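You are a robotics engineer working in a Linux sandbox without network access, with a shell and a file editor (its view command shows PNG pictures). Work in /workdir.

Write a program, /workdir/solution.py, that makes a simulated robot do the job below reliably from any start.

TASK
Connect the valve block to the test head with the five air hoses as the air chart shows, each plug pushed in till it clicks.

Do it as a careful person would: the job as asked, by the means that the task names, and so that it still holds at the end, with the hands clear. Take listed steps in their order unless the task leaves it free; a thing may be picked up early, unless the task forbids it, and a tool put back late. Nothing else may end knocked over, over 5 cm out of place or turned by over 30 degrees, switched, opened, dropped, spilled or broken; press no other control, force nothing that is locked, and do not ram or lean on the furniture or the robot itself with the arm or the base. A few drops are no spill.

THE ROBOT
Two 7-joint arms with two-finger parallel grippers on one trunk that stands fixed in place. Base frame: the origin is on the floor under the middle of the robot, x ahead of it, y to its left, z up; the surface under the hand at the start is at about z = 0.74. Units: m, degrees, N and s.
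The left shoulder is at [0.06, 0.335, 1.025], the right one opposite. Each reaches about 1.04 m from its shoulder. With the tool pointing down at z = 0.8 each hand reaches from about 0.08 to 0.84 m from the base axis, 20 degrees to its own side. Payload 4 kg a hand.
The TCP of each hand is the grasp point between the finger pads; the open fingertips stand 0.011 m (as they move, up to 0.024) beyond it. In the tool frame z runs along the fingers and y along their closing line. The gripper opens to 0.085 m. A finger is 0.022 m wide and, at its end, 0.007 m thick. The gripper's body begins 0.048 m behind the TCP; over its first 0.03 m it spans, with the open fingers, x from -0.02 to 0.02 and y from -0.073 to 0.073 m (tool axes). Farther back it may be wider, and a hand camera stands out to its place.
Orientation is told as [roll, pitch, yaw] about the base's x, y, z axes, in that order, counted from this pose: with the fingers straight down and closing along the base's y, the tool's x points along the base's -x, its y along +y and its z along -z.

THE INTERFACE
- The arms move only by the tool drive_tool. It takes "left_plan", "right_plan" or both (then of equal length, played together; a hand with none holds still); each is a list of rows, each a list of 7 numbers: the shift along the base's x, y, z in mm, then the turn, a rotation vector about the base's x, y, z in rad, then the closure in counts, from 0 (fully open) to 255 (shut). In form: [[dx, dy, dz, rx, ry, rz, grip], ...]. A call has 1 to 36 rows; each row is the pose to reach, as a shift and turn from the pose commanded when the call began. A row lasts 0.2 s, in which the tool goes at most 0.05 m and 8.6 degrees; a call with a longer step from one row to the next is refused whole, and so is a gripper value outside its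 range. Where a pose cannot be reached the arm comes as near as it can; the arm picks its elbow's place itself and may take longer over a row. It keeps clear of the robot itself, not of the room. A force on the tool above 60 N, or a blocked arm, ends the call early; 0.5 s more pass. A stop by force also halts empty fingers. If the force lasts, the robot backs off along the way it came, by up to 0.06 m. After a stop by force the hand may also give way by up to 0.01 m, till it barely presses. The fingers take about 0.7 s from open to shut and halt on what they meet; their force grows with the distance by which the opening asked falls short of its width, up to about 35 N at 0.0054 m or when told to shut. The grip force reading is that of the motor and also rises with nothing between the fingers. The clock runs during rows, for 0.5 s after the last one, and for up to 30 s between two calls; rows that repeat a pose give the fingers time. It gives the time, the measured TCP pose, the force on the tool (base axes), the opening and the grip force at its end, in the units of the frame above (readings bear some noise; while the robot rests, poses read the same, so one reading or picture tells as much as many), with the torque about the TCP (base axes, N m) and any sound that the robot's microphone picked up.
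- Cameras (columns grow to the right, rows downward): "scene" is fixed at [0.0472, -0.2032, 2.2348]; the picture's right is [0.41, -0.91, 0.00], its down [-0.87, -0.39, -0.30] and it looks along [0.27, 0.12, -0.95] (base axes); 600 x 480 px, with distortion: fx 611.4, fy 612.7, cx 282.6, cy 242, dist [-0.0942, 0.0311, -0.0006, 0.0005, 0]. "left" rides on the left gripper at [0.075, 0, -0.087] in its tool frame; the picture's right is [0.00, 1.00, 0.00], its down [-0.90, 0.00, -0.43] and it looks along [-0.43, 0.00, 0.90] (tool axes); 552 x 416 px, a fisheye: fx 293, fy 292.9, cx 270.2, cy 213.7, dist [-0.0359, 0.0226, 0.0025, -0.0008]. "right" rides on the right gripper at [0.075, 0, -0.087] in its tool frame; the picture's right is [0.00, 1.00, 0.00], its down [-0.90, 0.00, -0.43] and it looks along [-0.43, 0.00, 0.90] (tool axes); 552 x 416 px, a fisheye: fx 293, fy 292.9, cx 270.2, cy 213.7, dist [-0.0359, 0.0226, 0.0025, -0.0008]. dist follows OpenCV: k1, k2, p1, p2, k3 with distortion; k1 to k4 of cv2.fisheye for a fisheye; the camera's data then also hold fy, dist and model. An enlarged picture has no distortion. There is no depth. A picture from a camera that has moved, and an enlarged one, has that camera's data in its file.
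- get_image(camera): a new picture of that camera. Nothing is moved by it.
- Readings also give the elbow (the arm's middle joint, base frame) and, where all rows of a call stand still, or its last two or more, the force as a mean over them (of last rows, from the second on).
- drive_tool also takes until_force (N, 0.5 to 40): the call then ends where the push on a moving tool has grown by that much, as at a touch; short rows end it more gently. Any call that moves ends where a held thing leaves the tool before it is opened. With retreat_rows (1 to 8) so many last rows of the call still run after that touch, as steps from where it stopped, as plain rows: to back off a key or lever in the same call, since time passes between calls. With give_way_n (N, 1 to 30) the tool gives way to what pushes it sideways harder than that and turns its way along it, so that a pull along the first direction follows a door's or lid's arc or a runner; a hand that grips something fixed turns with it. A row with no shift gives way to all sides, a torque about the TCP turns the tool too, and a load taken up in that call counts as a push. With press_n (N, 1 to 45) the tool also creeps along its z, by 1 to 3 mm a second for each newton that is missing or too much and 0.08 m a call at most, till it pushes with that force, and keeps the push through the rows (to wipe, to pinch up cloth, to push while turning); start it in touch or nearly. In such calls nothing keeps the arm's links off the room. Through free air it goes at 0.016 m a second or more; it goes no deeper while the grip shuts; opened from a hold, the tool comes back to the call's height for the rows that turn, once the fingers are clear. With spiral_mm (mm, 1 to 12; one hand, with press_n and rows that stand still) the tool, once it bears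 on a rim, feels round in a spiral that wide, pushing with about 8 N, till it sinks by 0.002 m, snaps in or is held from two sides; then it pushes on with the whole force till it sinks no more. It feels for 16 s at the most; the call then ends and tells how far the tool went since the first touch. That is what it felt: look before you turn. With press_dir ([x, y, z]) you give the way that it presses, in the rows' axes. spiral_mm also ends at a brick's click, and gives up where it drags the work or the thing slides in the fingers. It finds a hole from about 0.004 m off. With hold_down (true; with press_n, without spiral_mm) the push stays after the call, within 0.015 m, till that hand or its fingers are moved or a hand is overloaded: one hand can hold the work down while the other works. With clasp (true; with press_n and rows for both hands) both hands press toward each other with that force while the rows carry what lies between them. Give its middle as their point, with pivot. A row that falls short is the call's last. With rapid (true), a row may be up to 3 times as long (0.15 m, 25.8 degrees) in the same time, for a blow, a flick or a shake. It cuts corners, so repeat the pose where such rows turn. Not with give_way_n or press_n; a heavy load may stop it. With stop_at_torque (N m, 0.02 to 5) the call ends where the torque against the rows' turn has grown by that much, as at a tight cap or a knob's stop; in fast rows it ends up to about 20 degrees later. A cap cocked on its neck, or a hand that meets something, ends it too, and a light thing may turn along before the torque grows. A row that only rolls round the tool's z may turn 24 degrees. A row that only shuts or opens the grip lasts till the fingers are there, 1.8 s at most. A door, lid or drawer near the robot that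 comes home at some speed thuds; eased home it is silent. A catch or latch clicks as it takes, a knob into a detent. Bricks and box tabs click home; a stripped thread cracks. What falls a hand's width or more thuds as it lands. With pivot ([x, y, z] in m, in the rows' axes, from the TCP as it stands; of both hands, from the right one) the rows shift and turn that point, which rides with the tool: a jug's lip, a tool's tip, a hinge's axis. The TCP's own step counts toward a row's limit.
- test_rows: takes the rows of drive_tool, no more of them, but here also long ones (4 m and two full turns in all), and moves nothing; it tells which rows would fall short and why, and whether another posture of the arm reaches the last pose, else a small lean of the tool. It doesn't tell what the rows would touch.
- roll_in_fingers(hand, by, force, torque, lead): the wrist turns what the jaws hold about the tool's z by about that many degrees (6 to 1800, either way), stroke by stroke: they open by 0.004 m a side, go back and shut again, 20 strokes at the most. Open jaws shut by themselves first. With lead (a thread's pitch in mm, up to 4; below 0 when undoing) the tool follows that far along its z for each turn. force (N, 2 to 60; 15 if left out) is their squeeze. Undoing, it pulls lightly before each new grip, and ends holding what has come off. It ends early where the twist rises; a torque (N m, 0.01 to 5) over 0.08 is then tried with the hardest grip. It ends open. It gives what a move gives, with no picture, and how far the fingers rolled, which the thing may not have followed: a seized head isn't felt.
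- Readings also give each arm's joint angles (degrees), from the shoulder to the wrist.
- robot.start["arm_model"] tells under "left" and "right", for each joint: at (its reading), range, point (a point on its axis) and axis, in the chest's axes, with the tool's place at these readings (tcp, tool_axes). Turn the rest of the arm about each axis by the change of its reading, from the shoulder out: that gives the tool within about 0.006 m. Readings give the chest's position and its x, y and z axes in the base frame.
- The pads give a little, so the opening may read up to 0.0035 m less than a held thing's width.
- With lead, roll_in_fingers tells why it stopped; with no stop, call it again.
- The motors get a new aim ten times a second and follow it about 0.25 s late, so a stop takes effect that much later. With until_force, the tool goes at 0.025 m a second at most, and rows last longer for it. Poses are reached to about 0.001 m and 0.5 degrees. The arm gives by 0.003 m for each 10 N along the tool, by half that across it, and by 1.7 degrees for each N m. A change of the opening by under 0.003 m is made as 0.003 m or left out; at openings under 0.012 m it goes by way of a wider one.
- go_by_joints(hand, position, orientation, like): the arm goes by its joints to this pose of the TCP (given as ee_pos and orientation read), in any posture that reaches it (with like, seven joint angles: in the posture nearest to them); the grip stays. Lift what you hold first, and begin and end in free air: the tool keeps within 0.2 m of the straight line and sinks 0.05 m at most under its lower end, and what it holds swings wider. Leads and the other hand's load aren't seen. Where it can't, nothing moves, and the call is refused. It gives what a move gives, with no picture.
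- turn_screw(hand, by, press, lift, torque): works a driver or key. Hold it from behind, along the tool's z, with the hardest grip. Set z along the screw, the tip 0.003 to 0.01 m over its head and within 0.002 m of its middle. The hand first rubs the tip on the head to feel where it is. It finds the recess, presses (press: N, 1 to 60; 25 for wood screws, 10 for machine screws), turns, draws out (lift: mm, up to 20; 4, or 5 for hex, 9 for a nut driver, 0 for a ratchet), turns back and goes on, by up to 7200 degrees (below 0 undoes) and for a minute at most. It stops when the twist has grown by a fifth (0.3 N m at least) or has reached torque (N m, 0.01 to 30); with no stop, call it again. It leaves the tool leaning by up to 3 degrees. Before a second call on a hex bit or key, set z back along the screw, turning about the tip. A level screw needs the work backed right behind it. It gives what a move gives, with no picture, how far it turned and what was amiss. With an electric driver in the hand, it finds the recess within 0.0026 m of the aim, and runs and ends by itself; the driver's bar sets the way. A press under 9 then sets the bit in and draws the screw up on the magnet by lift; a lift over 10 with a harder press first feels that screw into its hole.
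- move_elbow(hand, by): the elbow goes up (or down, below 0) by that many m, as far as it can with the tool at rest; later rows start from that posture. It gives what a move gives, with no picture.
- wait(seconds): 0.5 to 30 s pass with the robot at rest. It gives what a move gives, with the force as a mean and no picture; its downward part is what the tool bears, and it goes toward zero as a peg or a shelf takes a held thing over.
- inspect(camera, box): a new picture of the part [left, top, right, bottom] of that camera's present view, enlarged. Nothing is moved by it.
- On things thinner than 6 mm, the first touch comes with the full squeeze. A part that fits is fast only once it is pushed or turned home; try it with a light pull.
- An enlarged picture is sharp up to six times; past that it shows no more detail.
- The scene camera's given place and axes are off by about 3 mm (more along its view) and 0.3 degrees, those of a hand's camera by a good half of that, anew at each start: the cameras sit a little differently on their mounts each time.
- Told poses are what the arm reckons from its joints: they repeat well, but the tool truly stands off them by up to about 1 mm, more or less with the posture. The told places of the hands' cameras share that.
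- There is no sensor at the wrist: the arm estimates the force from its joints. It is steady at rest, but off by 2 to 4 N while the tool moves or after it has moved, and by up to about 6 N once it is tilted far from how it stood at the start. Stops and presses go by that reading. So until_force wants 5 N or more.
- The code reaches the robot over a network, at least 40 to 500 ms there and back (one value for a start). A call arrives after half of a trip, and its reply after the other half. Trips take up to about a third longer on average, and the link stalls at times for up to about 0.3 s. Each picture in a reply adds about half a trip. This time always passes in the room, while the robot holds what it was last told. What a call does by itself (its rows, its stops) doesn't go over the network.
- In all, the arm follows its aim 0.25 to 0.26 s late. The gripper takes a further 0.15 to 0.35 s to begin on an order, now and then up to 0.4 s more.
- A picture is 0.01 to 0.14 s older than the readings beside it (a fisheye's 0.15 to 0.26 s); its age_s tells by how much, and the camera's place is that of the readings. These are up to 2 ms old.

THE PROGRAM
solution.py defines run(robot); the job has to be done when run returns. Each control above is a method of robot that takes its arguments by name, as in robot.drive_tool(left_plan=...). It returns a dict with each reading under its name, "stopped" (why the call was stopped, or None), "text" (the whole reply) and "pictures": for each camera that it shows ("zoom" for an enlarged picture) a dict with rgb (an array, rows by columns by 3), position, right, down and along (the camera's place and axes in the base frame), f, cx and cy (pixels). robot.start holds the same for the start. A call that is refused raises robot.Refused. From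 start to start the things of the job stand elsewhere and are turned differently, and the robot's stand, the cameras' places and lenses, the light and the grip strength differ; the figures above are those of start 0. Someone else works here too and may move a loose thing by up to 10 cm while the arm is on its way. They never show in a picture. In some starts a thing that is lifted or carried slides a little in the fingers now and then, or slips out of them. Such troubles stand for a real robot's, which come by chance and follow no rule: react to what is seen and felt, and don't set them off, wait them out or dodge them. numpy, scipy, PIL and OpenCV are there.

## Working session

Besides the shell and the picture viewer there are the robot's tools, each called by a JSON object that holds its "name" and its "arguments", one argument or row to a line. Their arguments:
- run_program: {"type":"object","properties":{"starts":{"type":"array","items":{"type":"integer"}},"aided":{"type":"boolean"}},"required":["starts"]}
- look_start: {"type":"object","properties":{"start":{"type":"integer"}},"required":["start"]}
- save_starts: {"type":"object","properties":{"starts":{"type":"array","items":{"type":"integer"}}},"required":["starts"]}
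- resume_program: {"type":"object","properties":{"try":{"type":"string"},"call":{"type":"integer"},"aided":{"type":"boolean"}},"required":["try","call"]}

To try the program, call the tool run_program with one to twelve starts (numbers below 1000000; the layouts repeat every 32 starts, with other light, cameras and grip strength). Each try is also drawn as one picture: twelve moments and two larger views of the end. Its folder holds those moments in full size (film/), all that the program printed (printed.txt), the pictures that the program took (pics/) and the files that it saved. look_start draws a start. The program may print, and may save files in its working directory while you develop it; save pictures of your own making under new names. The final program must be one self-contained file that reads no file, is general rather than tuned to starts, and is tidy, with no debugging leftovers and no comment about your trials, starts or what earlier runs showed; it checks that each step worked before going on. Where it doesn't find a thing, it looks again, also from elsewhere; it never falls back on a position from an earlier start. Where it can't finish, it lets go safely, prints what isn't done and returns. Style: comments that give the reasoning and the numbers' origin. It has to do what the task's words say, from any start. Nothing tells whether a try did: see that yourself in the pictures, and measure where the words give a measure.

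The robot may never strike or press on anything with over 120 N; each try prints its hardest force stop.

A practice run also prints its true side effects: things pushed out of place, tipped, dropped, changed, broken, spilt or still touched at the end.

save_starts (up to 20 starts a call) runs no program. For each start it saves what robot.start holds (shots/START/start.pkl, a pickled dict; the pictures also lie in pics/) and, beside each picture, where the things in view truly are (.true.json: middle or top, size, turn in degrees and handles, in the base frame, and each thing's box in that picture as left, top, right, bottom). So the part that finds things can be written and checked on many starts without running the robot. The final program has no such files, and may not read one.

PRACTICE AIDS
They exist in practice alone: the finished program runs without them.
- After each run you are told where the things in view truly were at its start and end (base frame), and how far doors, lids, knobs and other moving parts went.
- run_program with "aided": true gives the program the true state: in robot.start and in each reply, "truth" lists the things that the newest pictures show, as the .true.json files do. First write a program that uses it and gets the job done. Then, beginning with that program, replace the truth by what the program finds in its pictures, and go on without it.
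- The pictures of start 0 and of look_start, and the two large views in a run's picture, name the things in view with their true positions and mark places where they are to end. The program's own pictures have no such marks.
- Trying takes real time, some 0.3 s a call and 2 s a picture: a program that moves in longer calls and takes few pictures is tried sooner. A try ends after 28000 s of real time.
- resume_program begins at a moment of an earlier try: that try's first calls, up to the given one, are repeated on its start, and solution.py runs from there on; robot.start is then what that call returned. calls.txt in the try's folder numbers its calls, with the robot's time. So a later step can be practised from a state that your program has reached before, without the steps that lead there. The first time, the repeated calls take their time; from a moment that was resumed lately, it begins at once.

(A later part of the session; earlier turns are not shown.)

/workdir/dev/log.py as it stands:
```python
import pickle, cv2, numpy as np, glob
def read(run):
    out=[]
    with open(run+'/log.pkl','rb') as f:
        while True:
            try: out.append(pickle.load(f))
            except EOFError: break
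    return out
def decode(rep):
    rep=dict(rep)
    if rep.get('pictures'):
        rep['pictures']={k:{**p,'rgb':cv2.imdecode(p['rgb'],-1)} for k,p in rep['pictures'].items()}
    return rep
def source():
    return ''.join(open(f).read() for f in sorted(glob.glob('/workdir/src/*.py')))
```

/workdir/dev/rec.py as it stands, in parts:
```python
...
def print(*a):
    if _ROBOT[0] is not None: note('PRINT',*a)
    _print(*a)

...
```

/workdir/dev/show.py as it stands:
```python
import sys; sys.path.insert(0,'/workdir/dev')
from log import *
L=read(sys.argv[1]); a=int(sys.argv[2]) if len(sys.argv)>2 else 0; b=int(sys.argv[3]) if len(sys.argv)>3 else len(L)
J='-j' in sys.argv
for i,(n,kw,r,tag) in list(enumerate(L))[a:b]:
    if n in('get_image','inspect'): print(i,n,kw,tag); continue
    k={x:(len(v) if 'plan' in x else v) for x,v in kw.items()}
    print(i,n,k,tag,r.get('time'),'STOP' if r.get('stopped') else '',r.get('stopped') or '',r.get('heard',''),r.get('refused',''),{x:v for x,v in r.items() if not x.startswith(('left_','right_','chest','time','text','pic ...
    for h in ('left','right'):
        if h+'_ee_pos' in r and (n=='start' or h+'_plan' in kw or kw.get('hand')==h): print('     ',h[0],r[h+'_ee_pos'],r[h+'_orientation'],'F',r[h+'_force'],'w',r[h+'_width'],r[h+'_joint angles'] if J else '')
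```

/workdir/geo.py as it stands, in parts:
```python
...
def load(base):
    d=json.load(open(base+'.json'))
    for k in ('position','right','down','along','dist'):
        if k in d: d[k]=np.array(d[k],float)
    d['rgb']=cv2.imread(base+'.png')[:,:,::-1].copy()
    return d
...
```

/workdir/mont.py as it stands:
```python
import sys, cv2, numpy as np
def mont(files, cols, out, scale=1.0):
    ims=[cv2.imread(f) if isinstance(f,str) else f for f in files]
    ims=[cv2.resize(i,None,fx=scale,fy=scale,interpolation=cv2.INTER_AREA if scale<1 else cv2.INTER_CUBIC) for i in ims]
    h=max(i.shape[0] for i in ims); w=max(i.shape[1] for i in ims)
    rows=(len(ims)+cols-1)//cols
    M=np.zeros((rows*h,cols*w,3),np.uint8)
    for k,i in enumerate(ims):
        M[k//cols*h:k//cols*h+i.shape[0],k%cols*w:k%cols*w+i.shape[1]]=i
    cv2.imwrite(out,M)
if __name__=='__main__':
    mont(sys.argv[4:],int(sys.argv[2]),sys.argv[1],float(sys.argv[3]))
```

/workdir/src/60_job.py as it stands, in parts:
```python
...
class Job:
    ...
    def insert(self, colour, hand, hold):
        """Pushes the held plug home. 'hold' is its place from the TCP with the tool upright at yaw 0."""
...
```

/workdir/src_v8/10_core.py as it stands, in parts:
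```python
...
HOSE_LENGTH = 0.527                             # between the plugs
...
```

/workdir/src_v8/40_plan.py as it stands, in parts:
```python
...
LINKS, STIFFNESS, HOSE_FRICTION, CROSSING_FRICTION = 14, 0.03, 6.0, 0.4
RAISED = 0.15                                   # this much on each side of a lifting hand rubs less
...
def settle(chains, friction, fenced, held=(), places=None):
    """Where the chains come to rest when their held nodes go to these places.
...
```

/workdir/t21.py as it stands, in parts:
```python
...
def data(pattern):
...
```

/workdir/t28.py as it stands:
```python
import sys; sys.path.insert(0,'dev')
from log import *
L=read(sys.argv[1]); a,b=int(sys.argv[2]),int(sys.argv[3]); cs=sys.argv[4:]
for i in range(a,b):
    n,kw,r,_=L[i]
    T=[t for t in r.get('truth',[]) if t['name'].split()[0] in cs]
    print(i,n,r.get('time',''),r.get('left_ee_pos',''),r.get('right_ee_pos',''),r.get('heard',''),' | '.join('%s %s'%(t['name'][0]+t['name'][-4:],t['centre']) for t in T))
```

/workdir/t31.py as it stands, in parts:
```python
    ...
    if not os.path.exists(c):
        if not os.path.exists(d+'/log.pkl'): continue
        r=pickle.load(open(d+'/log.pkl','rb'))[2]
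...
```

View /workdir/view/m29.png

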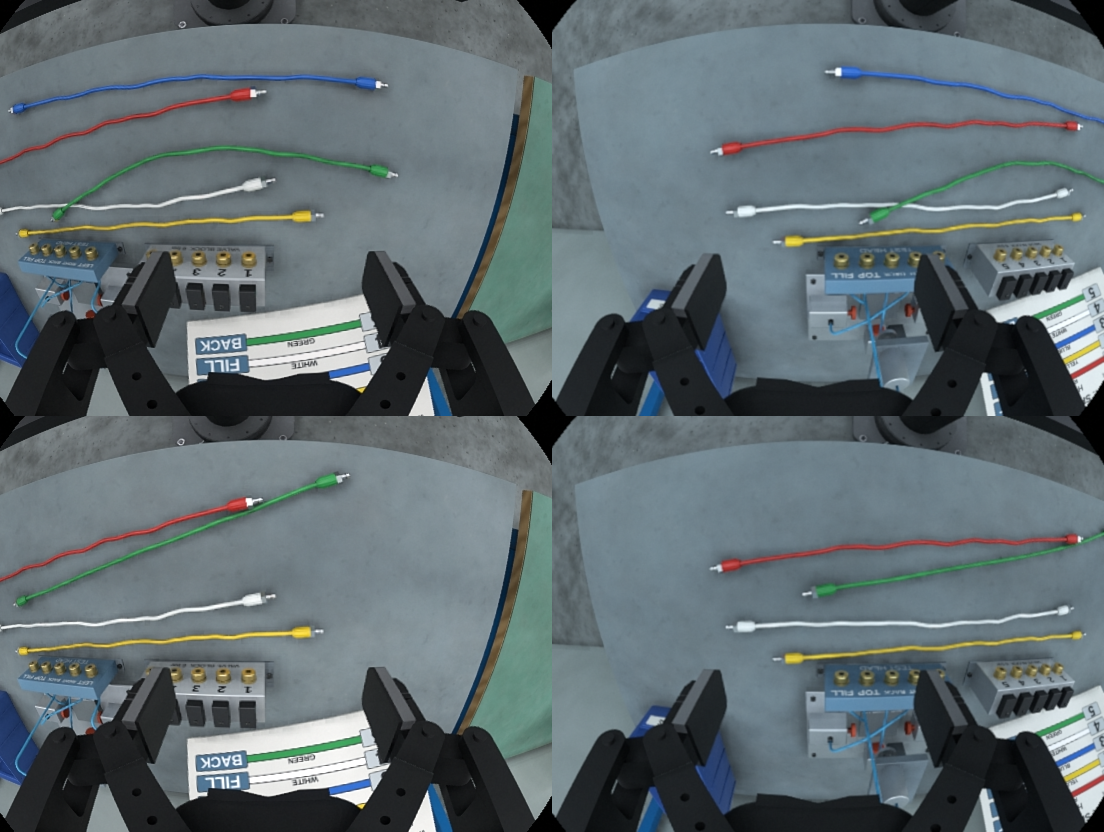

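```bash
cd /workdir && cp solution.py solution_final_v1.py && rm -rf src_v8 && cp -r src src_v8 && sed -n '/how a hose follows a hand/,/def can_take/p' src/40_plan.py; ./build.sh; echo "Job.MAX_ROUNDS=3" >> solution.py; cat dev/replay.py
```

```text
# ======================================================================== how a hose follows a hand

# A hose with its plugs is taken as a springy chain that rubs on the bench; places are x + iy.
# Its stiffness (m^2) and friction (per m, and where it touches another hose), in units of a plug's
# friction, match the shapes that such a hose takes when it is dragged.
LINKS, STIFFNESS, HOSE_FRICTION, CROSSING_FRICTION = 14, 0.03, 6.0, 0.4
RAISED = 0.15                                   # this much on each side of a lifting hand rubs less
GUIDED = 10.0                                   # among connected hoses it slides along, but hardly sideways
MOST_BEND = np.radians(40)                      # from link to link; a much sharper bend leaves a kink
LOW_LIFT, HIGH_LIFT = 0.025, 0.065              # over loose hoses, and over connected ones
END = {"left": 0, "right": -1}


def flat(points):
    return np.asarray(points)[..., 0] + 1j * np.asarray(points)[..., 1]


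def settle(chains, friction, fenced, held=(), places=None):
    """Where the chains come to rest when their held nodes go to these places.

    It is the least sum of bending energy and friction work, found by reweighted least squares.
    """
    lengths, aims = abs(np.diff(chains)), chains.copy()
    aims[:, held] = places
    ways = np.exp(1j * np.angle(np.gradient(chains, axis=-1)))[..., None]
    sideways = np.where(fenced, GUIDED, 1.0)[..., None]

    def effort(slides):
        return (slides / ways).real + 1j * sideways * (slides / ways).imag

    state = np.column_stack([chains[:, 0].real, chains[:, 0].imag, np.unwrap(np.angle(np.diff(chains)))])
    bends = np.diff(np.eye(LINKS + 2)[2:], axis=0)
    spring, behind = STIFFNESS / lengths.mean() * bends.T @ bends, np.tri(LINKS + 1, LINKS, -1)
    for creep in (0.01, 0.004, 0.002, 0.001, 0.0005, None):
        links = lengths * np.exp(1j * state[:, 2:])
        nodes = flat(state)[:, None] + links @ behind.T
        if creep is None:
            return nodes
        slides = effort((nodes - aims)[..., None])
        weights = friction[:, None] / np.maximum(abs(slides), creep)
        weights[:, held] = 1e5
        slopes = effort(np.concatenate([np.broadcast_to([1, 1j], (*nodes.shape, 2)), 1j * links[:, None] * behind], -1))
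        weighted = (slopes.conj() * weights).transpose(0, 2, 1)
        pull = (weighted @ slides).real + (state @ spring)[..., None]
        state = state - np.linalg.solve((weighted @ slopes).real + spring, pull)[..., 0]


def sharpest(chains):
    return abs(np.diff(np.unwrap(np.angle(np.diff(chains))))).max(-1)


def beside(chains, points):
    """For each chain and point: the signed distance (NaN beyond the ends), and the nearest node."""
    nearest = abs(points[:, None] - chains[:, None]).argmin(-1)
    way = np.take_along_axis(np.gradient(chains, axis=-1), nearest, -1)
    local = (points - np.take_along_axis(chains, nearest, -1)) / way * abs(way)
    beyond = ((nearest == 0) & (local.real < -0.03)) | ((nearest == LINKS) & (local.real > 0.03))
    return np.where(beyond, np.nan, local.imag), nearest


# ======================================================================== what to do next

Grip = namedtuple("Grip", "cost hand point yaw lean opening")
Shift = namedtuple("Shift", "gain colour grip move turn lift")


def lacking(room, doubt):
    """How likely (0 to 1) there is no room, when it is known to within this doubt."""
    return ramp(room, doubt, -0.5 * doubt)


class Layout:
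    """One survey of the bench, what is in the way there, and what would clear it.

    A connected hose hangs as a loop that fences in what lies under it, so plugs that are hard to
    get at are best moved before that. The measure is 'trouble': about 1 for each plug that can't
    be taken at its turn, in the best order of connecting.
    """

    def __init__(self, bench, rows, chart, seated):
        self.bench, self.rows, self.seated = bench, rows, seated
        self.floor = bench.z - 0.006
        self.loops, self.hoses, self.plugs, self.chains, self.unseen, self.connected = {}, {}, {}, {}, [], []
        for colour, ports in chart.items():
            places = {hand: rows[hand].ports[ports[hand]] for hand in HANDS}
            self.loops[colour] = hanging_curve(*places.values())
            fixed = {hand: place for hand, place in places.items() if (hand, ports[hand]) in seated}
            if len(fixed) == 2:
                self.connected.append(colour)
            elif hose := bench.trace(colour, *fixed.values()):
                self.add(hose, fixed)
            else:
                self.unseen.append(colour)
        self.loose = list(self.hoses)
        self.rooms = {colour: self.distances(bench.maps[colour] > 0.5) for colour in self.loose}
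        self.hanging_room = self.distances(bench.hanging | (sum(bench.maps[c] for c in self.unseen) > 0.5))
        self.free = {colour: np.min([self.hanging_room, *(self.rooms[c] for c in self.loose if c != colour)], 0)
                     for colour in self.loose}
        self.clutter_room = self.distances(bench.clutter)
        self.fence = np.maximum.accumulate(bench.hanging, 0)        # all between the loops and the ports
        self.under = {(a, b): a != b and bench.lies_under(self.hoses[a], self.hoses[b])
                      for a in self.loose for b in self.loose}
        self.orders = np.array(list(permutations(range(len(self.loose)))))
        self.costs = np.zeros((len(self.loose),) * 2)
        for k, colour in enumerate(self.loose):
            self.costs[k], self.costs[:, k] = (c[0] for c in self.costs_of(colour, self.chains[colour][None], 0.0))

    def add(self, hose, fixed):
        """Notes a traced hose, whose seated end (if any) is its last, from its left end to its right."""
        if "left" in fixed or (not fixed and hose.curve[-1, 1] > hose.curve[0, 1]):
            hose = Hose(hose.colour, hose.curve[::-1], hose.plugs[::-1])
        plugs = {hand: hose.plugs[END[hand]] for hand in HANDS if hand not in fixed}
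        ends = {hand: flat(place) - (GRIP_AT - NIPPLE_END) for hand, place in fixed.items()}
        hidden = max(HOSE_LENGTH - arc_lengths(hose.curve)[-1], 0) / max(list(plugs.values()).count(None), 1)
        for hand, plug in plugs.items():
            # A hidden plug lies straight on from where its hose is last seen.
            curve = hose.curve[::int(SIDE[hand])]
            beyond = curve[0] + (hidden + PLUG_END - GRIP_AT) * unit(curve[0] - curve[10])
            ends[hand] = flat(plug.point if plug else beyond)
        line = np.r_[ends["left"], flat(hose.curve), ends["right"]]
        run = np.r_[0, np.cumsum(abs(np.diff(line)))]
        self.chains[hose.colour] = np.interp(np.linspace(0, run[-1], LINKS + 1), run, line)
        self.hoses[hose.colour], self.plugs[hose.colour] = hose, plugs

    # ---- room for the hands ----

    def distances(self, taken):
        """Each cell's distance from those that are taken, or from the map's far edge."""
        return ndimage.distance_transform_edt(np.pad(~taken[:-1], ((0, 1), (0, 0)))) * self.bench.STEP

    def on_bench(self, places):
        return np.stack([np.real(places), np.imag(places), np.full(np.shape(places), self.floor)], -1)

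    def fenced(self, places):
        return self.fence[self.bench.cell(self.on_bench(places))]

    def finger_room(self, distances, places, yaws, opening=GRIP_OPENING):
        """Least distance (by that map) from where the fingers come down and close, less a millimetre."""
        inner = SLEEVE_RADIUS if opening == GRIP_OPENING else HOSE_RADIUS
        across = np.linspace(inner + 0.002, opening / 2 + FINGER_THICKNESS, 4)
        shape = grid(np.linspace(-PAD_HALF, PAD_HALF, 5), np.r_[-across, across])
        distances = distances[self.bench.cell(placed(shape, self.on_bench(places), yaws))]
        # Below zero it counts how much of the footprint is taken, to tell bad from worse.
        return distances.min(-1) - 0.001 - 0.01 * np.mean(distances == 0, -1)

    def body_room(self, places, yaws):
        """Least distance, less 4 mm, of the gripper from fixtures and other bulky things."""
        points = self.on_bench(places)
        gap = fixture_gap(self.rows, self.seated, placed(GRIPPER, points, yaws)).min(-1)
        behind = self.bench.middle[0] + 0.02 - points[..., 0]       # chart and bin stand behind the ports
        return np.minimum(np.minimum(gap, behind), self.clutter_room[self.bench.cell(points)] - 0.05) - 0.004

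    def loop_gap(self, colour, places):
        """How far places lie outside the loop that this hose makes once connected; below 0 inside."""
        loop = flat(self.loops[colour][::4])
        nearest = loop[abs(places[..., None] - loop).argmin(-1)]
        return np.copysign(abs(places - nearest), ((places - nearest) / (nearest - loop.mean())).real)

    def plug_rooms(self, colour, hand, chains):
        """For that plug with its hose lying as these chains: its places and yaws, the room that the
        fixtures and the arm's limits leave, that from the loops, and that from each loose hose."""
        end, plug = END[hand], self.plugs[colour][hand]
        places, now = chains[:, end], self.chains[colour]
        yaws = np.angle(places - chains[:, end + int(SIDE[hand])])
        if plug:
            yaws += plug.yaw - np.angle(now[end] - now[end + int(SIDE[hand])])
        points = self.on_bench(places)
        rooms = [self.body_room(places, yaws), places.real - self.bench.middle[0] - FRONT_EDGE,
                 np.maximum(*(wrist_room(hand, points, yaws, lean) for lean in (-MOST_LEAN, MOST_LEAN))),
                 0.001 * (110 - abs(outward(hand, yaws) - 90))]
        if plug is None:
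            rooms.append(abs(places - now[end]) - 0.04)
        if len(self.plugs[colour]) == 2:                            # both hands work at once
            rooms.append((chains[:, 0] - chains[:, -1]).imag - 0.27)
        others = {other: self.finger_room(self.rooms[other], places, yaws) for other in self.loose if other != colour}
        return places, yaws, np.min(rooms, 0), self.finger_room(self.hanging_room, places, yaws), others

    def can_take(self, colour, among_loops=False):
import sys,glob,os,pickle; sys.path.insert(0,'/workdir/dev'); sys.path.insert(0,'/workdir')
from log import *
from mont import mont
def note(*a,**k): pass
def true_hold(*a): return ''
exec(source())
np.set_printoptions(precision=3,suppress=True,linewidth=200)
class Replay:
    class Refused(Exception): pass
    def __init__(s,L): s.L=L; s.i=0; s.start=decode(L[0][2])
    def __getattr__(s,name):
        def g(**kw):
            s.i+=1; n,_,r,_=s.L[s.i]; assert n==name,(s.i,n,name); return decode(r)
        return g
CHART={'red':{'left':0,'right':1},'yellow':{'left':1,'right':3},'blue':{'left':2,'right':0},'white':{'left':3,'right':4},'green':{'left':4,'right':2}}
class Past:
    def __init__(s,d):
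        s.d=d; s.L=read(d); r=Replay(s.L)
        if 'left' not in r.start['pictures'] or 'right' not in r.start['pictures']: r.start['pictures']={h:decode(s.L[k+1][2])['pictures'][h] for k,h in enumerate(HANDS)}
        s.job=job=Job(r); c=d+'/setup.pkl'
        if os.path.exists(c):
            job.arms.mount,job.arms.balance,rows=pickle.load(open(c,'rb'))
            job.rows={h:Row(m,y) for h,(m,y) in rows.items()}; job.rows['left'].boxes=VALVE_BLOCK; job.rows['right'].boxes=TEST_HEAD
            job.middle=np.mean([row.middle for row in job.rows.values()],0); job.floor={h:row.middle[2]-PORT_HEIGHT for h,row in job.rows.items()}
        else:
            job.rise(); job.unwind(); job.calibrate(); job.measure_ports(job.find_fixtures())
            pickle.dump((job.arms.mount,job.arms.balance,{h:(w.middle,w.yaw) for h,w in job.rows.items()}),open(c,'wb'))
        job.chart=CHART
        s.surveys=[int(f[-7:-4]) for f in sorted(glob.glob(d+'/map_*.png'))]
    def view(s,i):
        n,kw,r,_=s.L[i]; return s.job.arms.view(kw['camera'],list(decode(r)['pictures'].values())[0])
    def seated(s,i):
        out=set()
        for l in s.L[max(0,i-2):i+1]:
            for t in l[2].get('truth',[]):
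                if t['name'].endswith('plug'):
                    c=t['name'].split()[0]
                    for h in HANDS:
                        if np.linalg.norm(s.job.port(c,h)-[0.01,0,0]-t['centre'])<0.008: out.add((h,CHART[c][h]))
        return out
    def layout(s,i=None):
        i=i or s.surveys[0]; job=s.job; job.seated=s.seated(i)
        idx=[i-1,i]
        while s.L[idx[0]-2][0]=='get_image' and s.L[idx[0]-3][0]=='get_image': idx=[idx[0]-3,idx[0]-2]+idx
        connected=[c for c in COLOURS if c not in dict(job.missing())]
        return Layout(BenchMap([s.view(k) for k in idx],job.rows,job.middle[2]-PORT_HEIGHT,job.seated,connected),job.rows,CHART,job.seated)
RUNS={k:'runs/017_start%d'%k for k in (0,2,12,13,14,15,16,17,18,19)}
RUNS.update({k:'runs/015_start%d'%k for k in range(6,12)}); RUNS.update({k:'runs/014_start%d'%k for k in (3,4,5)})
PAL={'red':(0,0,255),'yellow':(0,220,255),'green':(0,200,0),'blue':(255,120,0),'white':(255,255,255)}
def render(Y,txt=''):
    M=Y.bench; im=np.zeros(M.seen.shape+(3,),np.float32); im[M.seen]=70; im[M.clutter]=(90,0,90)
    for c in COLOURS: im=im*(1-M.maps[c][...,None])+M.maps[c][...,None]*np.array(PAL[c])
    return im.astype(np.uint8)
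def px(Y,p): c=Y.bench.cell(p); return (int(c[1]),int(c[0]))
def finish(im,txt):
    im=im[::-1,::-1][35:290,50:-50].copy(); cv2.putText(im,txt,(5,20),0,0.6,(255,255,0),1); return im
```

{"name": "run_program", "arguments": {
  "starts": [29],
  "aided": true
}}

```text
start 29: the program ran to its end; ended at 68 s after 37 calls; force stops 0; side effects: none; picture: runs/049_start29/film.png
truly, at the start (base frame, m): blue air hose middle [0.342, -0.018, 0.744]; blue hose plug middle [0.346, 0.267, 0.748], turned 179.0 degrees; blue hose plug middle [0.338, -0.303, 0.748], turned -1.0 degrees; red air hose middle [0.402, -0.179, 0.744]; red hose plug middle [0.367, 0.104, 0.748], turned -173.0 degrees; red hose plug middle [0.438, -0.462, 0.748], turned 7.0 degrees; green air hose middle [0.465, 0.016, 0.746]; green hose plug middle [0.47, 0.296, 0.748], turned 169.0 degrees; green hose plug middle [0.54, -0.253, 0.748], turned 26.0 degrees; yellow air hose middle [0.561, -0.096, 0.744]; yellow hose plug middle [0.54, 0.188, 0.748], turned -176.0 degrees; yellow hose plug middle [0.582, -0.381, 0.748], turned 4.0 degrees; white air hose middle [0.522, -0.164, 0.744]; white hose plug middle [0.49, 0.117, 0.748], turned -166.0 degrees; white hose plug middle [0.532, -0.449, 0.748], turned 5.0 degrees
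truly, at the end (base frame, m): blue air hose middle [0.337, -0.018, 0.744]; blue hose plug middle [0.316, 0.265, 0.748], turned -171.0 degrees; blue hose plug middle [0.339, -0.303, 0.748], turned 0.0 degrees; red air hose middle [0.402, -0.179, 0.744]; red hose plug middle [0.366, 0.104, 0.748], turned -173.0 degrees; red hose plug middle [0.438, -0.462, 0.748], turned 8.0 degrees; green air hose middle [0.415, -0.055, 0.746]; green hose plug middle [0.345, 0.221, 0.748], turned 14.0 degrees; green hose plug middle [0.474, -0.334, 0.749], turned -171.0 degrees; yellow air hose middle [0.559, -0.116, 0.744]; yellow hose plug middle [0.532, 0.168, 0.748], turned -175.0 degrees; yellow hose plug middle [0.583, -0.4, 0.748], turned 4.0 degrees; white air hose middle [0.519, -0.165, 0.744]; white hose plug middle [0.489, 0.118, 0.748], turned -170.0 degrees; white hose plug middle [0.532, -0.449, 0.748], turned 4.0 degrees; air chart middle [0.823, 0.196, 0.873], turned -78.0 degrees
Not done: the red hose's left plug, the red hose's right plug, the yellow hose's left plug, the yellow hose's right plug, the blue hose's left plug, the blue hose's right plug, the white hose's left plug, the white hose's right plug, the green hose's left plug, the green hose's right plug
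cpu 10.0
```

```bash
cd /workdir && cat runs/049_start29/notes.txt | cut -c1-250; python dev/show.py runs/049_start29 16 30 | cut -c1-260; python t28.py runs/049_start29 16 30 green blue | cut -c1-330; ls runs/049_start29; grep -l "chains_" t*.py
```

```text
[17] round blue [] 3.05 shift green right g1.78 at [ 0.49  -0.141] yaw -62 by [-0.037 -0.071] turn -16 o17 lift 25 cost 0.00
[28] round blue [] 1.2 shift yellow left g0.44 at [0.541 0.177] yaw 90 by [-0.005 -0.019] turn 4 o24 lift 25 cost 0.00
[37] PRINT Not done: the red hose's left plug, the red hose's right plug, the yellow hose's left plug, the yellow hose's right plug, the blue hose's left plug, the blue hose's right plug, the white hose's left plug, the white hose's right plug, the g
[37] PRINT cpu 10
16 get_image {'camera': 'left'} 
17 get_image {'camera': 'right'} 
18 drive_tool {'left_plan': 12, 'right_plan': 12}  25.8     {"left joints allow a turn about the tool's z of": [0.0, -360.0], "right joints allow a turn about the tool's z of": [320.0, -140.0]}
      l [0.4102, 0.351, 1.0395] [0.0, 0.3, 0.3] F [-0.3, 0.0, 0.0] w 0.0852 
      r [0.4897, -0.141, 0.8888] [0.1, 0.4, -62.2] F [-0.4, -0.6, 0.5] w 0.0852 
19 drive_tool {'right_plan': 8}  28.1     {"right joints allow a turn about the tool's z of": [320.0, -130.0]}
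      r [0.4899, -0.1411, 0.7885] [0.0, -0.1, -62.2] F [-1.6, -1.0, -0.3] w 0.0175 
20 drive_tool {'right_plan': 6, 'until_force': 10}  29.9     {"right joints allow a turn about the tool's z of": [320.0, -140.0]}
      r [0.491, -0.1414, 0.7647] [0.0, -0.1, -62.2] F [0.7, -0.5, 0.5] w 0.0175 
21 drive_tool {'right_plan': 2}  31.6     {"right joints allow a turn about the tool's z of": [320.0, -140.0]}
      r [0.4909, -0.1414, 0.7647] [0.0, -0.1, -62.2] F [-0.2, 0.0, -0.6] w 0.0048 
22 drive_tool {'right_plan': 8, 'until_force': 8}  36.6     {"right joints allow a turn about the tool's z of": [320.0, -150.0]}
      r [0.4541, -0.2121, 0.7895] [-0.1, 0.1, -78.5] F [-1.3, -1.0, -0.9] w 0.0048 
23 drive_tool {'right_plan': 2, 'until_force': 8}  38.2     {"right joints allow a turn about the tool's z of": [320.0, -150.0]}
      r [0.4537, -0.2125, 0.7697] [-0.1, -0.4, -78.0] F [-0.1, -1.3, 0.5] w 0.0048 
24 drive_tool {'right_plan': 2}  39.7     {"right joints allow a turn about the tool's z of": [320.0, -150.0]}
      r [0.4538, -0.2125, 0.7698] [-0.1, -0.4, -78.0] F [0.2, -1.6, 0.5] w 0.0235 
25 drive_tool {'right_plan': 5}  41.3     {"right joints allow a turn about the tool's z of": [320.0, -150.0]}
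      r [0.454, -0.2126, 0.8902] [0.0, -0.4, -77.9] F [1.0, -0.5, 1.0] w 0.0235 
26 drive_tool {'left_plan': 12, 'right_plan': 12}  44.4     {"left joints allow a turn about the tool's z of": [80.0, -330.0], "right joints allow a turn about the tool's z of": [350.0, -60.0]}
      l [0.4302, 0.1303, 1.0401] [0.2, -0.1, -0.1] F [-0.7, 0.5, 1.3] w 0.0852 
      r [0.4302, -0.3295, 1.0397] [0.1, 0.2, -0.3] F [0.3, 0.8, -1.2] w 0.0852 
27 get_image {'camera': 'left'} 
28 get_image {'camera': 'right'} 
29 drive_tool {'left_plan': 16, 'right_plan': 16}  51.5     {"left joints allow a turn about the tool's z of": [150.0, -300.0], "right joints allow a turn about the tool's z of": [360.0, -20.0]}
      l [0.5411, 0.1768, 0.8901] [-0.2, -0.3, 89.8] F [-1.7, -0.1, 0.2] w 0.0852 
      r [0.4098, -0.5486, 1.0401] [-0.1, -0.1, 0.1] F [-0.6, 0.9, 0.6] w 0.0852 
16 get_image     bhose [0.342, -0.018, 0.744] | bplug [0.346, 0.267, 0.748] | bplug [0.338, -0.303, 0.748] | ghose [0.465, 0.016, 0.746] | gplug [0.47, 0.296, 0.748] | gplug [0.54, -0.253, 0.748]
17 get_image     bhose [0.342, -0.018, 0.744] | bplug [0.346, 0.267, 0.748] | bplug [0.338, -0.303, 0.748] | ghose [0.465, 0.016, 0.746] | gplug [0.47, 0.296, 0.748] | gplug [0.54, -0.253, 0.748]
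18 drive_tool 25.8 [0.4102, 0.351, 1.0395] [0.4897, -0.141, 0.8888]  bhose [0.342, -0.018, 0.744] | bplug [0.346, 0.267, 0.748] | bplug [0.338, -0.303, 0.748] | ghose [0.465, 0.016, 0.746] | gplug [0.47, 0.296, 0.748] | gplug [0.54, -0.253, 0.748]
19 drive_tool 28.1 [0.4101, 0.351, 1.0395] [0.4899, -0.1411, 0.7885]  bhose [0.342, -0.018, 0.744] | bplug [0.346, 0.267, 0.748] | bplug [0.338, -0.303, 0.748] | ghose [0.465, 0.016, 0.746] | gplug [0.47, 0.296, 0.748] | gplug [0.54, -0.253, 0.748]
20 drive_tool 29.9 [0.4101, 0.351, 1.0395] [0.491, -0.1414, 0.7647]  bhose [0.342, -0.018, 0.744] | bplug [0.346, 0.267, 0.748] | bplug [0.338, -0.303, 0.748] | ghose [0.465, 0.016, 0.746] | gplug [0.47, 0.296, 0.748] | gplug [0.54, -0.253, 0.748]
21 drive_tool 31.6 [0.4101, 0.351, 1.0395] [0.4909, -0.1414, 0.7647]  bhose [0.342, -0.018, 0.744] | bplug [0.346, 0.267, 0.748] | bplug [0.338, -0.303, 0.748] | ghose [0.466, 0.016, 0.746] | gplug [0.47, 0.296, 0.748] | gplug [0.54, -0.254, 0.748]
22 drive_tool 36.6 [0.4101, 0.351, 1.0395] [0.4541, -0.2121, 0.7895]  bhose [0.337, -0.018, 0.744] | bplug [0.316, 0.265, 0.748] | bplug [0.339, -0.303, 0.748] | ghose [0.415, -0.055, 0.754] | gplug [0.345, 0.22, 0.749] | gplug [0.472, -0.331, 0.75]
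23 drive_tool 38.2 [0.4101, 0.351, 1.0395] [0.4537, -0.2125, 0.7697]  bhose [0.337, -0.018, 0.744] | bplug [0.316, 0.265, 0.748] | bplug [0.339, -0.303, 0.748] | ghose [0.415, -0.055, 0.747] | gplug [0.346, 0.222, 0.749] | gplug [0.473, -0.334, 0.748]
24 drive_tool 39.7 [0.4101, 0.351, 1.0395] [0.4538, -0.2125, 0.7698]  bhose [0.337, -0.018, 0.744] | bplug [0.316, 0.265, 0.748] | bplug [0.339, -0.303, 0.748] | ghose [0.415, -0.055, 0.746] | gplug [0.345, 0.221, 0.748] | gplug [0.474, -0.334, 0.749]
25 drive_tool 41.3 [0.4101, 0.351, 1.0395] [0.454, -0.2126, 0.8902]  bhose [0.337, -0.018, 0.744] | bplug [0.316, 0.265, 0.748] | bplug [0.339, -0.303, 0.748] | ghose [0.415, -0.055, 0.746] | gplug [0.345, 0.221, 0.748] | gplug [0.474, -0.334, 0.749]
26 drive_tool 44.4 [0.4302, 0.1303, 1.0401] [0.4302, -0.3295, 1.0397]  bhose [0.337, -0.018, 0.744] | bplug [0.316, 0.265, 0.748] | bplug [0.339, -0.303, 0.748] | ghose [0.415, -0.055, 0.746] | gplug [0.345, 0.221, 0.748] | gplug [0.474, -0.334, 0.749]
27 get_image     bhose [0.337, -0.018, 0.744] | bplug [0.316, 0.265, 0.748] | bplug [0.339, -0.303, 0.748] | ghose [0.415, -0.055, 0.746] | gplug [0.345, 0.221, 0.748] | gplug [0.474, -0.334, 0.749]
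28 get_image     bhose [0.337, -0.018, 0.744] | bplug [0.316, 0.265, 0.748] | bplug [0.339, -0.303, 0.748] | ghose [0.415, -0.055, 0.746] | gplug [0.345, 0.221, 0.748] | gplug [0.474, -0.334, 0.749]
29 drive_tool 51.5 [0.5411, 0.1768, 0.8901] [0.4098, -0.5486, 1.0401]  bhose [0.337, -0.018, 0.744] | bplug [0.316, 0.265, 0.748] | bplug [0.339, -0.303, 0.748] | ghose [0.415, -0.055, 0.746] | gplug [0.345, 0.221, 0.748] | gplug [0.474, -0.334, 0.749]
calls.txt
chains_017.pkl
chains_028.pkl
film
film.png
log.pkl
map_017.png
map_028.png
notes.txt
pics
printed.txt
solution.py
t21.py
```

```bash
cd /workdir && cat t21.py; ls runs/*/chains_*.pkl | wc -l; ls -d runs/*/ | sed 's/_start.*//' | uniq -c | tr '\n' ' '; df -h /workdir | tail -1
```

```text
import sys; sys.path.insert(0,'dev')
from replay import *
def data(pattern):
    D=[]
    for d in sorted(sum((glob.glob(p) for p in pattern.split()),[])):
        F=sorted(glob.glob(d+'/chains_*.pkl')); T=open(d+'/notes.txt').read().splitlines()
        for f,g in zip(F,F[1:]):
            i,j=int(f[-7:-4]),int(g[-7:-4])
            if any(i<int(l[1:l.index(']')])<=j and (' hold ' in l or 'PRINT' in l) for l in T): continue
            (A,sh),(B,_)=pickle.load(open(f,'rb')),pickle.load(open(g,'rb'))
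            if not sh or sh[0] not in B: continue
            c=sh[0]; moved=sum(abs(A[o]-B[o]).mean() for o in A if o!=c and o in B)
            D.append(dict(d=d,i=i,c=c,a=A[c],b=B[c],at=sh[1],by=sh[2],turn=sh[3],o=sh[4],pred=sh[5],moved=moved,others=[A[o] for o in A if o!=c]))
    return D
if __name__=='__main__':
    D=data('runs/018* runs/019* runs/02*'); print(len(D)); pickle.dump(D,open('/tmp/D2.pkl','wb'))
    ims=[]
    for o in D:
        im=np.full((150,330,3),40,np.uint8); c0=o['a'].mean()
        px=lambda z:np.column_stack([165-(z-c0).imag*450,75-(z-c0).real*450]).astype(np.int32)
        for z in o['others']: cv2.polylines(im,[px(z)],False,(80,80,80),1)
        for z,col in ((o['a'],(160,160,160)),(o['pred'],(0,0,255)),(o['b'],(0,255,0))):
            cv2.polylines(im,[px(z)],False,col,1,cv2.LINE_AA)
            for e in px(z)[[0,-1]]: cv2.circle(im,tuple(map(int,e)),2,col,-1)
        p=px(np.array([o['at'],o['at']+o['by']])); cv2.arrowedLine(im,tuple(map(int,p[0])),tuple(map(int,p[1])),(255,0,255),1)
        cv2.putText(im,'%s %d'%(o['d'][5:],o['i']),(2,10),0,0.35,(255,255,0),1); ims.append(im)
    ims=[im for im,o in zip(ims,D) if not (o['d'].endswith('020_start16') and o['i']>110)]
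    while len(ims)%6: ims.append(ims[0]*0)
    cv2.imwrite('view/m.png',np.vstack([np.hstack(ims[k:k+6]) for k in range(0,len(ims),6)]))
864
      1 runs/003       1 runs/004       1 runs/005       1 runs/006       1 runs/007       1 runs/008       1 runs/009       8 runs/010       1 runs/011       1 runs/012       4 runs/013       3 runs/014       6 runs/015       1 runs/016      10 runs/017       4 runs/018       4 runs/019       6 runs/020       4 runs/021       1 runs/022       1 runs/023       1 runs/024       1 runs/025       1 runs/026       1 runs/027       6 runs/028       1 runs/029       1 runs/030       6 runs/031       9 runs/032       1 runs/033       6 runs/034       1 runs/035       8 runs/036       1 runs/037       1 runs/038       1 runs/039       1 runs/040       8 runs/041       5 runs/042       1 runs/043       1 runs/044       8 runs/045       8 runs/046       6 runs/047       6 runs/048       1 runs/049 /dev/vda        252G  7.5G   74G  10% /
```

```bash
cd /workdir && python mont.py view/m29b.png 1 1.0 runs/049_start29/map_017.png runs/049_start29/map_028.png
```

```text
(no output)
```

View /workdir/view/m29b.png

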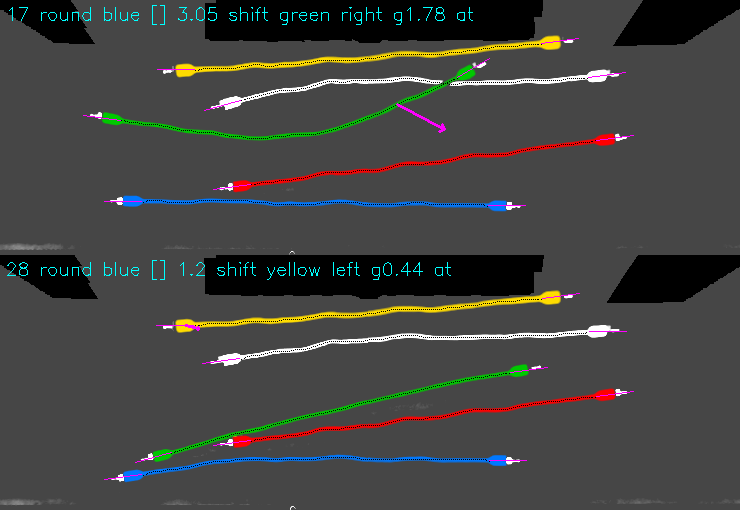

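```bash
cd /workdir && cat > t37.py <<'E'
import sys; sys.path.insert(0,'dev')
from replay import *
from t21 import data
import re
D=data('runs/018* runs/019* runs/02* runs/03* runs/04*'); print(len(D))
out=[]
for o in D:
    a=o['a']
    if len(a)!=LINKS+1 or len(o['b'])!=LINKS+1: continue
    T=open(o['d']+'/notes.txt').read().splitlines()
    # first shifts only while nothing is seated
    o['early']=not any(' hold ' in l and int(l[1:l.index(']')])<o['i'] for l in T) and os.path.exists(o['d']+'/log.pkl') and not os.path.exists(o['d']+'/resumed')
    line=[l for l in T if l.startswith('[%d] round'%o['i'])]
    o['line']=line[0] if line else ''
    m=re.search(r'lift (\d+)',o['line']); o['lift']=int(m.group(1)) if m else 25
    out.append(o)
pickle.dump(out,open('/tmp/D3.pkl','wb')); print(len(out),sum(o['early'] for o in out))
E
python t37.py
```

```text
Traceback (most recent call last):
  File "/workdir/t37.py", line 5, in <module>
    D=data('runs/018* runs/019* runs/02* runs/03* runs/04*'); print(len(D))
  File "/workdir/t21.py", line 6, in data
    F=sorted(glob.glob(d+'/chains_*.pkl')); T=open(d+'/notes.txt').read().splitlines()
                                              ~~~~^^^^^^^^^^^^^^^^
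FileNotFoundError: [Errno 2] No such file or directory: 'runs/046_start136/notes.txt'
```

```bash
cd /workdir && sed -i "s/        F=sorted(glob.glob(d+'\/chains_\*.pkl')); T=/        if not os.path.exists(d+'\/notes.txt'): continue\n        F=sorted(glob.glob(d+'\/chains_*.pkl')); T=/" t21.py && python t37.py && cat > t38.py <<'E'
import sys; sys.path.insert(0,'dev')
from replay import *
D=[o for o in pickle.load(open('/tmp/D3.pkl','rb')) if o['early'] and abs(abs(np.diff(o['a'])).sum()-0.553)<0.03]
def dense(z): return np.interp(np.linspace(0,LINKS,200),np.arange(LINKS+1),z)
def predict(o,scale=1.0,raised=RAISED):
    now=o['a']; place=o['at']; link=int(abs(now[1:]+now[:-1]-2*place).argmin()); held=[link,link+1]
    fr=np.r_[1.0,np.full(LINKS-1,HOSE_FRICTION*HOSE_LENGTH/LINKS),1.0]
    if o['others']:
        oth=np.concatenate([dense(z) for z in o['others']])
        fr=fr+CROSSING_FRICTION*(abs(now[:,None]-oth).min(1)<0.012)
    lifted=fr*np.clip(abs(now-place)/raised,0.05,1)**2*scale
    n=max(1,int(round(abs(o['by'])/0.02))); ch=now[None]; F=np.zeros((1,LINKS+1),bool)
    for k in range(1,n+1):
        pl=(place+o['by']*k/n)+np.exp(1j*o['turn']*k/n)*(now[held]-place)
        ch=settle(ch,lifted,F,held,pl[None])
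    h=ch[0]; straight=h[link]+(np.arange(LINKS+1)-link)*(h[link+1]-h[link])
    return settle(ch,fr,F)[0],straight,link
if __name__=='__main__':
    R=[]
    for o in D:
        p,s,link=predict(o)
        for e in (0,-1):
            arm=abs(np.arange(LINKS+1)[e]-link-0.5)*0.0395
            if arm<0.1: continue
            d=s[e]-p[e]; err=o['b'][e]-p[e]
            R.append((abs(err),abs(d),(err/d).real*abs(d),arm,o['d'][5:],o['i'],o['c'],abs(o['by']),np.degrees(o['turn']),o['lift'],o['moved']))
    print(len(D),len(R)); E=np.array([r[0] for r in R]); print(np.percentile(E,[50,75,90,95,99]))
    for r in sorted(R,key=lambda r:-r[0])[:45]: print('err %.3f slack %.3f toward %.3f arm %.2f %s %d %s by %.2f turn %.0f lift %d moved %.3f'%r)
    S=np.array([r[1] for r in R]); T=np.array([r[2] for r in R])
    for lo,hi in ((0,.02),(.02,.04),(.04,.06),(.06,.09),(.09,.12),(.12,.16),(.16,.5)):
        m=(S>=lo)&(S<hi); print(lo,hi,m.sum(),np.percentile(T[m],[5,25,50,75,95,100]) if m.any() else '')
E
python t38.py
```

```text
280
280 158
157 204
[0.007 0.014 0.027 0.036 0.071]
err 0.123 slack 0.204 toward -0.030 arm 0.30 023_start36 29 red by 0.06 turn 12 lift 25 moved 0.003
err 0.113 slack 0.063 toward 0.113 arm 0.45 049_start29 17 green by 0.08 turn -16 lift 25 moved 0.012
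err 0.071 slack 0.158 toward 0.070 arm 0.45 031_start43 30 blue by 0.02 turn 4 lift 25 moved 0.005
err 0.070 slack 0.197 toward -0.057 arm 0.30 018_start10 17 green by 0.16 turn 32 lift 25 moved 0.014
err 0.066 slack 0.031 toward -0.063 arm 0.14 036_start96 28 red by 0.12 turn 24 lift 25 moved 0.010
err 0.062 slack 0.022 toward -0.059 arm 0.14 034_start64 28 red by 0.12 turn 24 lift 25 moved 0.007
err 0.049 slack 0.046 toward -0.044 arm 0.14 045_start128 28 red by 0.06 turn 12 lift 25 moved 0.004
err 0.044 slack 0.204 toward -0.032 arm 0.30 034_start79 28 yellow by 0.18 turn 36 lift 25 moved 0.018
err 0.042 slack 0.074 toward 0.042 arm 0.53 032_start32 28 red by 0.06 turn -12 lift 25 moved 0.052
err 0.037 slack 0.157 toward -0.036 arm 0.49 031_start42 17 green by 0.14 turn -28 lift 25 moved 0.005
err 0.036 slack 0.087 toward -0.035 arm 0.45 041_start112 28 green by 0.08 turn 16 lift 25 moved 0.008
err 0.035 slack 0.134 toward 0.032 arm 0.38 032_start49 46 blue by 0.20 turn 40 lift 25 moved 0.038
err 0.034 slack 0.279 toward 0.029 arm 0.49 020_start13 17 green by 0.02 turn 4 lift 25 moved 0.004
err 0.033 slack 0.166 toward -0.033 arm 0.49 041_start106 17 green by 0.14 turn -28 lift 25 moved 0.005
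err 0.033 slack 0.070 toward -0.033 arm 0.18 031_start39 28 yellow by 0.10 turn 20 lift 25 moved 0.009
err 0.033 slack 0.218 toward -0.012 arm 0.41 018_start10 69 green by 0.08 turn 16 lift 25 moved 0.005
err 0.028 slack 0.114 toward -0.026 arm 0.22 032_start47 28 yellow by 0.16 turn 32 lift 25 moved 0.183
err 0.028 slack 0.291 toward 0.022 arm 0.53 045_start135 39 green by 0.16 turn 32 lift 25 moved 0.032
err 0.028 slack 0.226 toward -0.025 arm 0.53 031_start43 52 blue by 0.04 turn 16 lift 25 moved 0.004
err 0.027 slack 0.302 toward 0.025 arm 0.45 041_start107 28 blue by 0.04 turn -8 lift 25 moved 0.002
err 0.027 slack 0.029 toward -0.027 arm 0.26 034_start79 28 yellow by 0.18 turn 36 lift 25 moved 0.018
err 0.027 slack 0.211 toward -0.025 arm 0.53 031_start43 41 blue by 0.06 turn 36 lift 25 moved 0.003
err 0.025 slack 0.432 toward 0.001 arm 0.41 044_start113 9 white by 0.02 turn -4 lift 25 moved 0.000
err 0.025 slack 0.018 toward -0.024 arm 0.26 032_start32 50 white by 0.10 turn -20 lift 25 moved 0.013
err 0.024 slack 0.603 toward 0.008 arm 0.45 026_start36 5 red by 0.14 turn 28 lift 65 moved 0.002
err 0.024 slack 0.043 toward -0.024 arm 0.49 028_start35 17 white by 0.10 turn 0 lift 25 moved 0.002
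err 0.024 slack 0.274 toward 0.011 arm 0.53 034_start83 52 red by 0.14 turn -28 lift 25 moved 0.041
err 0.023 slack 0.004 toward -0.018 arm 0.45 031_start67 17 white by 0.10 turn 0 lift 25 moved 0.005
err 0.022 slack 0.313 toward 0.003 arm 0.53 032_start51 42 red by 0.14 turn -28 lift 25 moved 0.061
err 0.022 slack 0.264 toward 0.011 arm 0.53 042_start115 28 red by 0.14 turn -28 lift 25 moved 0.061
err 0.020 slack 0.223 toward 0.020 arm 0.53 042_start139 27 white by 0.08 turn 16 lift 25 moved 0.014
err 0.020 slack 0.048 toward -0.019 arm 0.18 032_start49 46 blue by 0.20 turn 40 lift 25 moved 0.038
err 0.019 slack 0.199 toward 0.019 arm 0.49 028_start37 28 green by 0.12 turn -24 lift 25 moved 0.014
err 0.019 slack 0.104 toward 0.019 arm 0.53 036_start101 17 yellow by 0.06 turn -12 lift 25 moved 0.009
err 0.019 slack 0.057 toward -0.019 arm 0.26 023_start36 29 red by 0.06 turn 12 lift 25 moved 0.003
err 0.018 slack 0.068 toward 0.018 arm 0.26 032_start48 17 green by 0.08 turn 16 lift 25 moved 0.080
err 0.018 slack 0.076 toward 0.018 arm 0.45 036_start103 17 white by 0.04 turn -8 lift 25 moved 0.005
err 0.018 slack 0.005 toward 0.016 arm 0.45 045_start131 17 white by 0.10 turn 0 lift 25 moved 0.007
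err 0.018 slack 0.107 toward 0.018 arm 0.45 034_start75 30 blue by 0.02 turn 4 lift 25 moved 0.006
err 0.017 slack 0.254 toward 0.002 arm 0.53 020_start19 28 red by 0.14 turn -28 lift 25 moved 0.052
err 0.017 slack 0.202 toward 0.015 arm 0.53 031_start42 28 yellow by 0.14 turn 28 lift 25 moved 0.015
err 0.017 slack 0.048 toward 0.017 arm 0.49 021_start35 17 white by 0.10 turn 0 lift 25 moved 0.007
err 0.017 slack 0.064 toward -0.017 arm 0.49 020_start11 19 white by 0.08 turn -16 lift 25 moved 0.014
err 0.016 slack 0.008 toward -0.016 arm 0.14 018_start10 69 green by 0.08 turn 16 lift 25 moved 0.005
err 0.016 slack 0.055 toward -0.014 arm 0.53 032_start48 28 yellow by 0.06 turn -12 lift 25 moved 0.100
0 0.02 42 [-0.016 -0.004 -0.     0.002  0.013  0.016]
0.02 0.04 33 [-0.04  -0.007  0.     0.003  0.011  0.012]
0.04 0.06 22 [-0.024 -0.002  0.     0.006  0.014  0.017]
0.06 0.09 35 [-0.022 -0.006  0.001  0.007  0.025  0.113]
0.09 0.12 19 [-0.009 -0.004  0.005  0.011  0.018  0.019]
0.12 0.16 15 [-0.015 -0.002  0.003  0.007  0.044  0.07 ]
0.16 0.5 37 [-0.032 -0.002  0.002  0.007  0.022  0.029]
```

```bash
cd /workdir && cat > solution.py <<'E'
import numpy as np
def run(robot):
    def show(tag,r):
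        print(tag,r['right_ee_pos'],r['right_orientation'],' | '.join('%s %s y%s t%s'%(t['name'][0]+t['name'][-4:],t['centre'],t.get('yaw'),t.get('tilt')) for t in r.get('truth',[]) if t['name'].split()[0] in('green','blue') and 'plug' in t['name']))
    show('start',robot.start)
    for k in range(5):
        r=robot.drive_tool(right_plan=[[0,0,5,0,0,0,255]]*2); show('up',r); robot.get_image(camera='scene')
    for k in range(4):
        r=robot.drive_tool(right_plan=[[-37/4,-71/4,0,0,0,np.radians(-4),255]]*2); show('go',r); robot.get_image(camera='scene')
E
```

```text
(no output)
```

{"name": "resume_program", "arguments": {
  "try": "runs/049_start29",
  "call": 21,
  "aided": true
}}

```text
start 29: the program ran to its end; ended at 43 s after 18 calls; force stops 0; side effects: ah green hose is still touched; picture: runs/050_start29/film.png
truly, at the start (base frame, m): blue air hose middle [0.342, -0.018, 0.744]; blue hose plug middle [0.346, 0.267, 0.748], turned 179.0 degrees; blue hose plug middle [0.338, -0.303, 0.748], turned -1.0 degrees; red air hose middle [0.402, -0.179, 0.744]; red hose plug middle [0.367, 0.104, 0.748], turned -173.0 degrees; red hose plug middle [0.438, -0.462, 0.748], turned 7.0 degrees; green air hose middle [0.465, 0.016, 0.746]; green hose plug middle [0.47, 0.296, 0.748], turned 169.0 degrees; green hose plug middle [0.54, -0.253, 0.748], turned 26.0 degrees; yellow air hose middle [0.561, -0.096, 0.744]; yellow hose plug middle [0.54, 0.188, 0.748], turned -176.0 degrees; yellow hose plug middle [0.582, -0.381, 0.748], turned 4.0 degrees; white air hose middle [0.522, -0.164, 0.744]; white hose plug middle [0.49, 0.117, 0.748], turned -166.0 degrees; white hose plug middle [0.532, -0.449, 0.748], turned 5.0 degrees
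truly, at the end (base frame, m): blue air hose middle [0.342, -0.018, 0.744]; blue hose plug middle [0.346, 0.267, 0.748], turned 179.0 degrees; blue hose plug middle [0.338, -0.303, 0.748], turned -1.0 degrees; red air hose middle [0.402, -0.179, 0.744]; red hose plug middle [0.367, 0.104, 0.748], turned -173.0 degrees; red hose plug middle [0.438, -0.462, 0.748], turned 7.0 degrees; green air hose middle [0.447, -0.051, 0.754]; green hose plug middle [0.448, 0.232, 0.748], turned -3.0 degrees; green hose plug middle [0.48, -0.33, 0.75], turned -142.0 degrees; yellow air hose middle [0.561, -0.096, 0.744]; yellow hose plug middle [0.54, 0.188, 0.748], turned -176.0 degrees; yellow hose plug middle [0.582, -0.381, 0.748], turned 4.0 degrees; white air hose middle [0.519, -0.164, 0.744]; white hose plug middle [0.489, 0.118, 0.748], turned -171.0 degrees; white hose plug middle [0.532, -0.449, 0.748], turned 4.0 degrees
start [0.4908, -0.1414, 0.7648] [0.0, -0.1, -62.2] bplug [0.346, 0.267, 0.748] y179.0 t90 | bplug [0.338, -0.303, 0.748] y-1.0 t90 | gplug [0.47, 0.296, 0.748] y169.0 t90 | gplug [0.54, -0.254, 0.748] y24.0 t89
up [0.4905, -0.1411, 0.7694] [0.1, 0.0, -62.2] bplug [0.346, 0.267, 0.748] y179.0 t90 | bplug [0.338, -0.303, 0.748] y-1.0 t90 | gplug [0.471, 0.296, 0.748] y169.0 t90 | gplug [0.542, -0.253, 0.748] y22.0 t88
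up [0.4908, -0.1414, 0.774] [0.0, 0.0, -62.2] bplug [0.346, 0.267, 0.748] y179.0 t90 | bplug [0.338, -0.303, 0.748] y-1.0 t90 | gplug [0.47, 0.296, 0.748] y169.0 t90 | gplug [0.543, -0.252, 0.749] y19.0 t85
up [0.4905, -0.141, 0.7794] [0.1, 0.0, -62.2] bplug [0.346, 0.267, 0.748] y179.0 t90 | bplug [0.338, -0.303, 0.748] y-1.0 t90 | gplug [0.47, 0.296, 0.748] y169.0 t90 | gplug [0.543, -0.251, 0.749] y13.0 t81
up [0.4906, -0.1409, 0.7849] [0.1, 0.0, -62.2] bplug [0.346, 0.267, 0.748] y179.0 t90 | bplug [0.338, -0.303, 0.748] y-1.0 t90 | gplug [0.47, 0.296, 0.748] y169.0 t90 | gplug [0.542, -0.251, 0.75] y7.0 t78
up [0.4904, -0.141, 0.7895] [0.0, -0.1, -62.2] bplug [0.346, 0.267, 0.748] y179.0 t90 | bplug [0.338, -0.303, 0.748] y-1.0 t90 | gplug [0.47, 0.296, 0.748] y169.0 t90 | gplug [0.542, -0.25, 0.75] y3.0 t74
go [0.4816, -0.159, 0.7897] [-0.1, -0.1, -66.2] bplug [0.346, 0.267, 0.748] y179.0 t90 | bplug [0.338, -0.303, 0.748] y-1.0 t90 | gplug [0.464, 0.282, 0.748] y174.0 t90 | gplug [0.533, -0.268, 0.751] y2.0 t74
go [0.4723, -0.1765, 0.7891] [0.0, -0.1, -70.5] bplug [0.346, 0.267, 0.748] y179.0 t90 | bplug [0.338, -0.303, 0.748] y-1.0 t90 | gplug [0.46, 0.265, 0.748] y176.0 t90 | gplug [0.533, -0.28, 0.751] y-4.0 t74
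go [0.4626, -0.194, 0.7896] [0.0, 0.0, -74.3] bplug [0.346, 0.267, 0.748] y179.0 t90 | bplug [0.338, -0.303, 0.748] y-1.0 t90 | gplug [0.447, 0.249, 0.748] y-1.0 t90 | gplug [0.495, -0.31, 0.75] y-140.0 t77
go [0.4542, -0.212, 0.7895] [0.0, 0.0, -78.5] bplug [0.346, 0.267, 0.748] y179.0 t90 | bplug [0.338, -0.303, 0.748] y-1.0 t90 | gplug [0.448, 0.232, 0.748] y-3.0 t91 | gplug [0.48, -0.33, 0.75] y-142.0 t77
```

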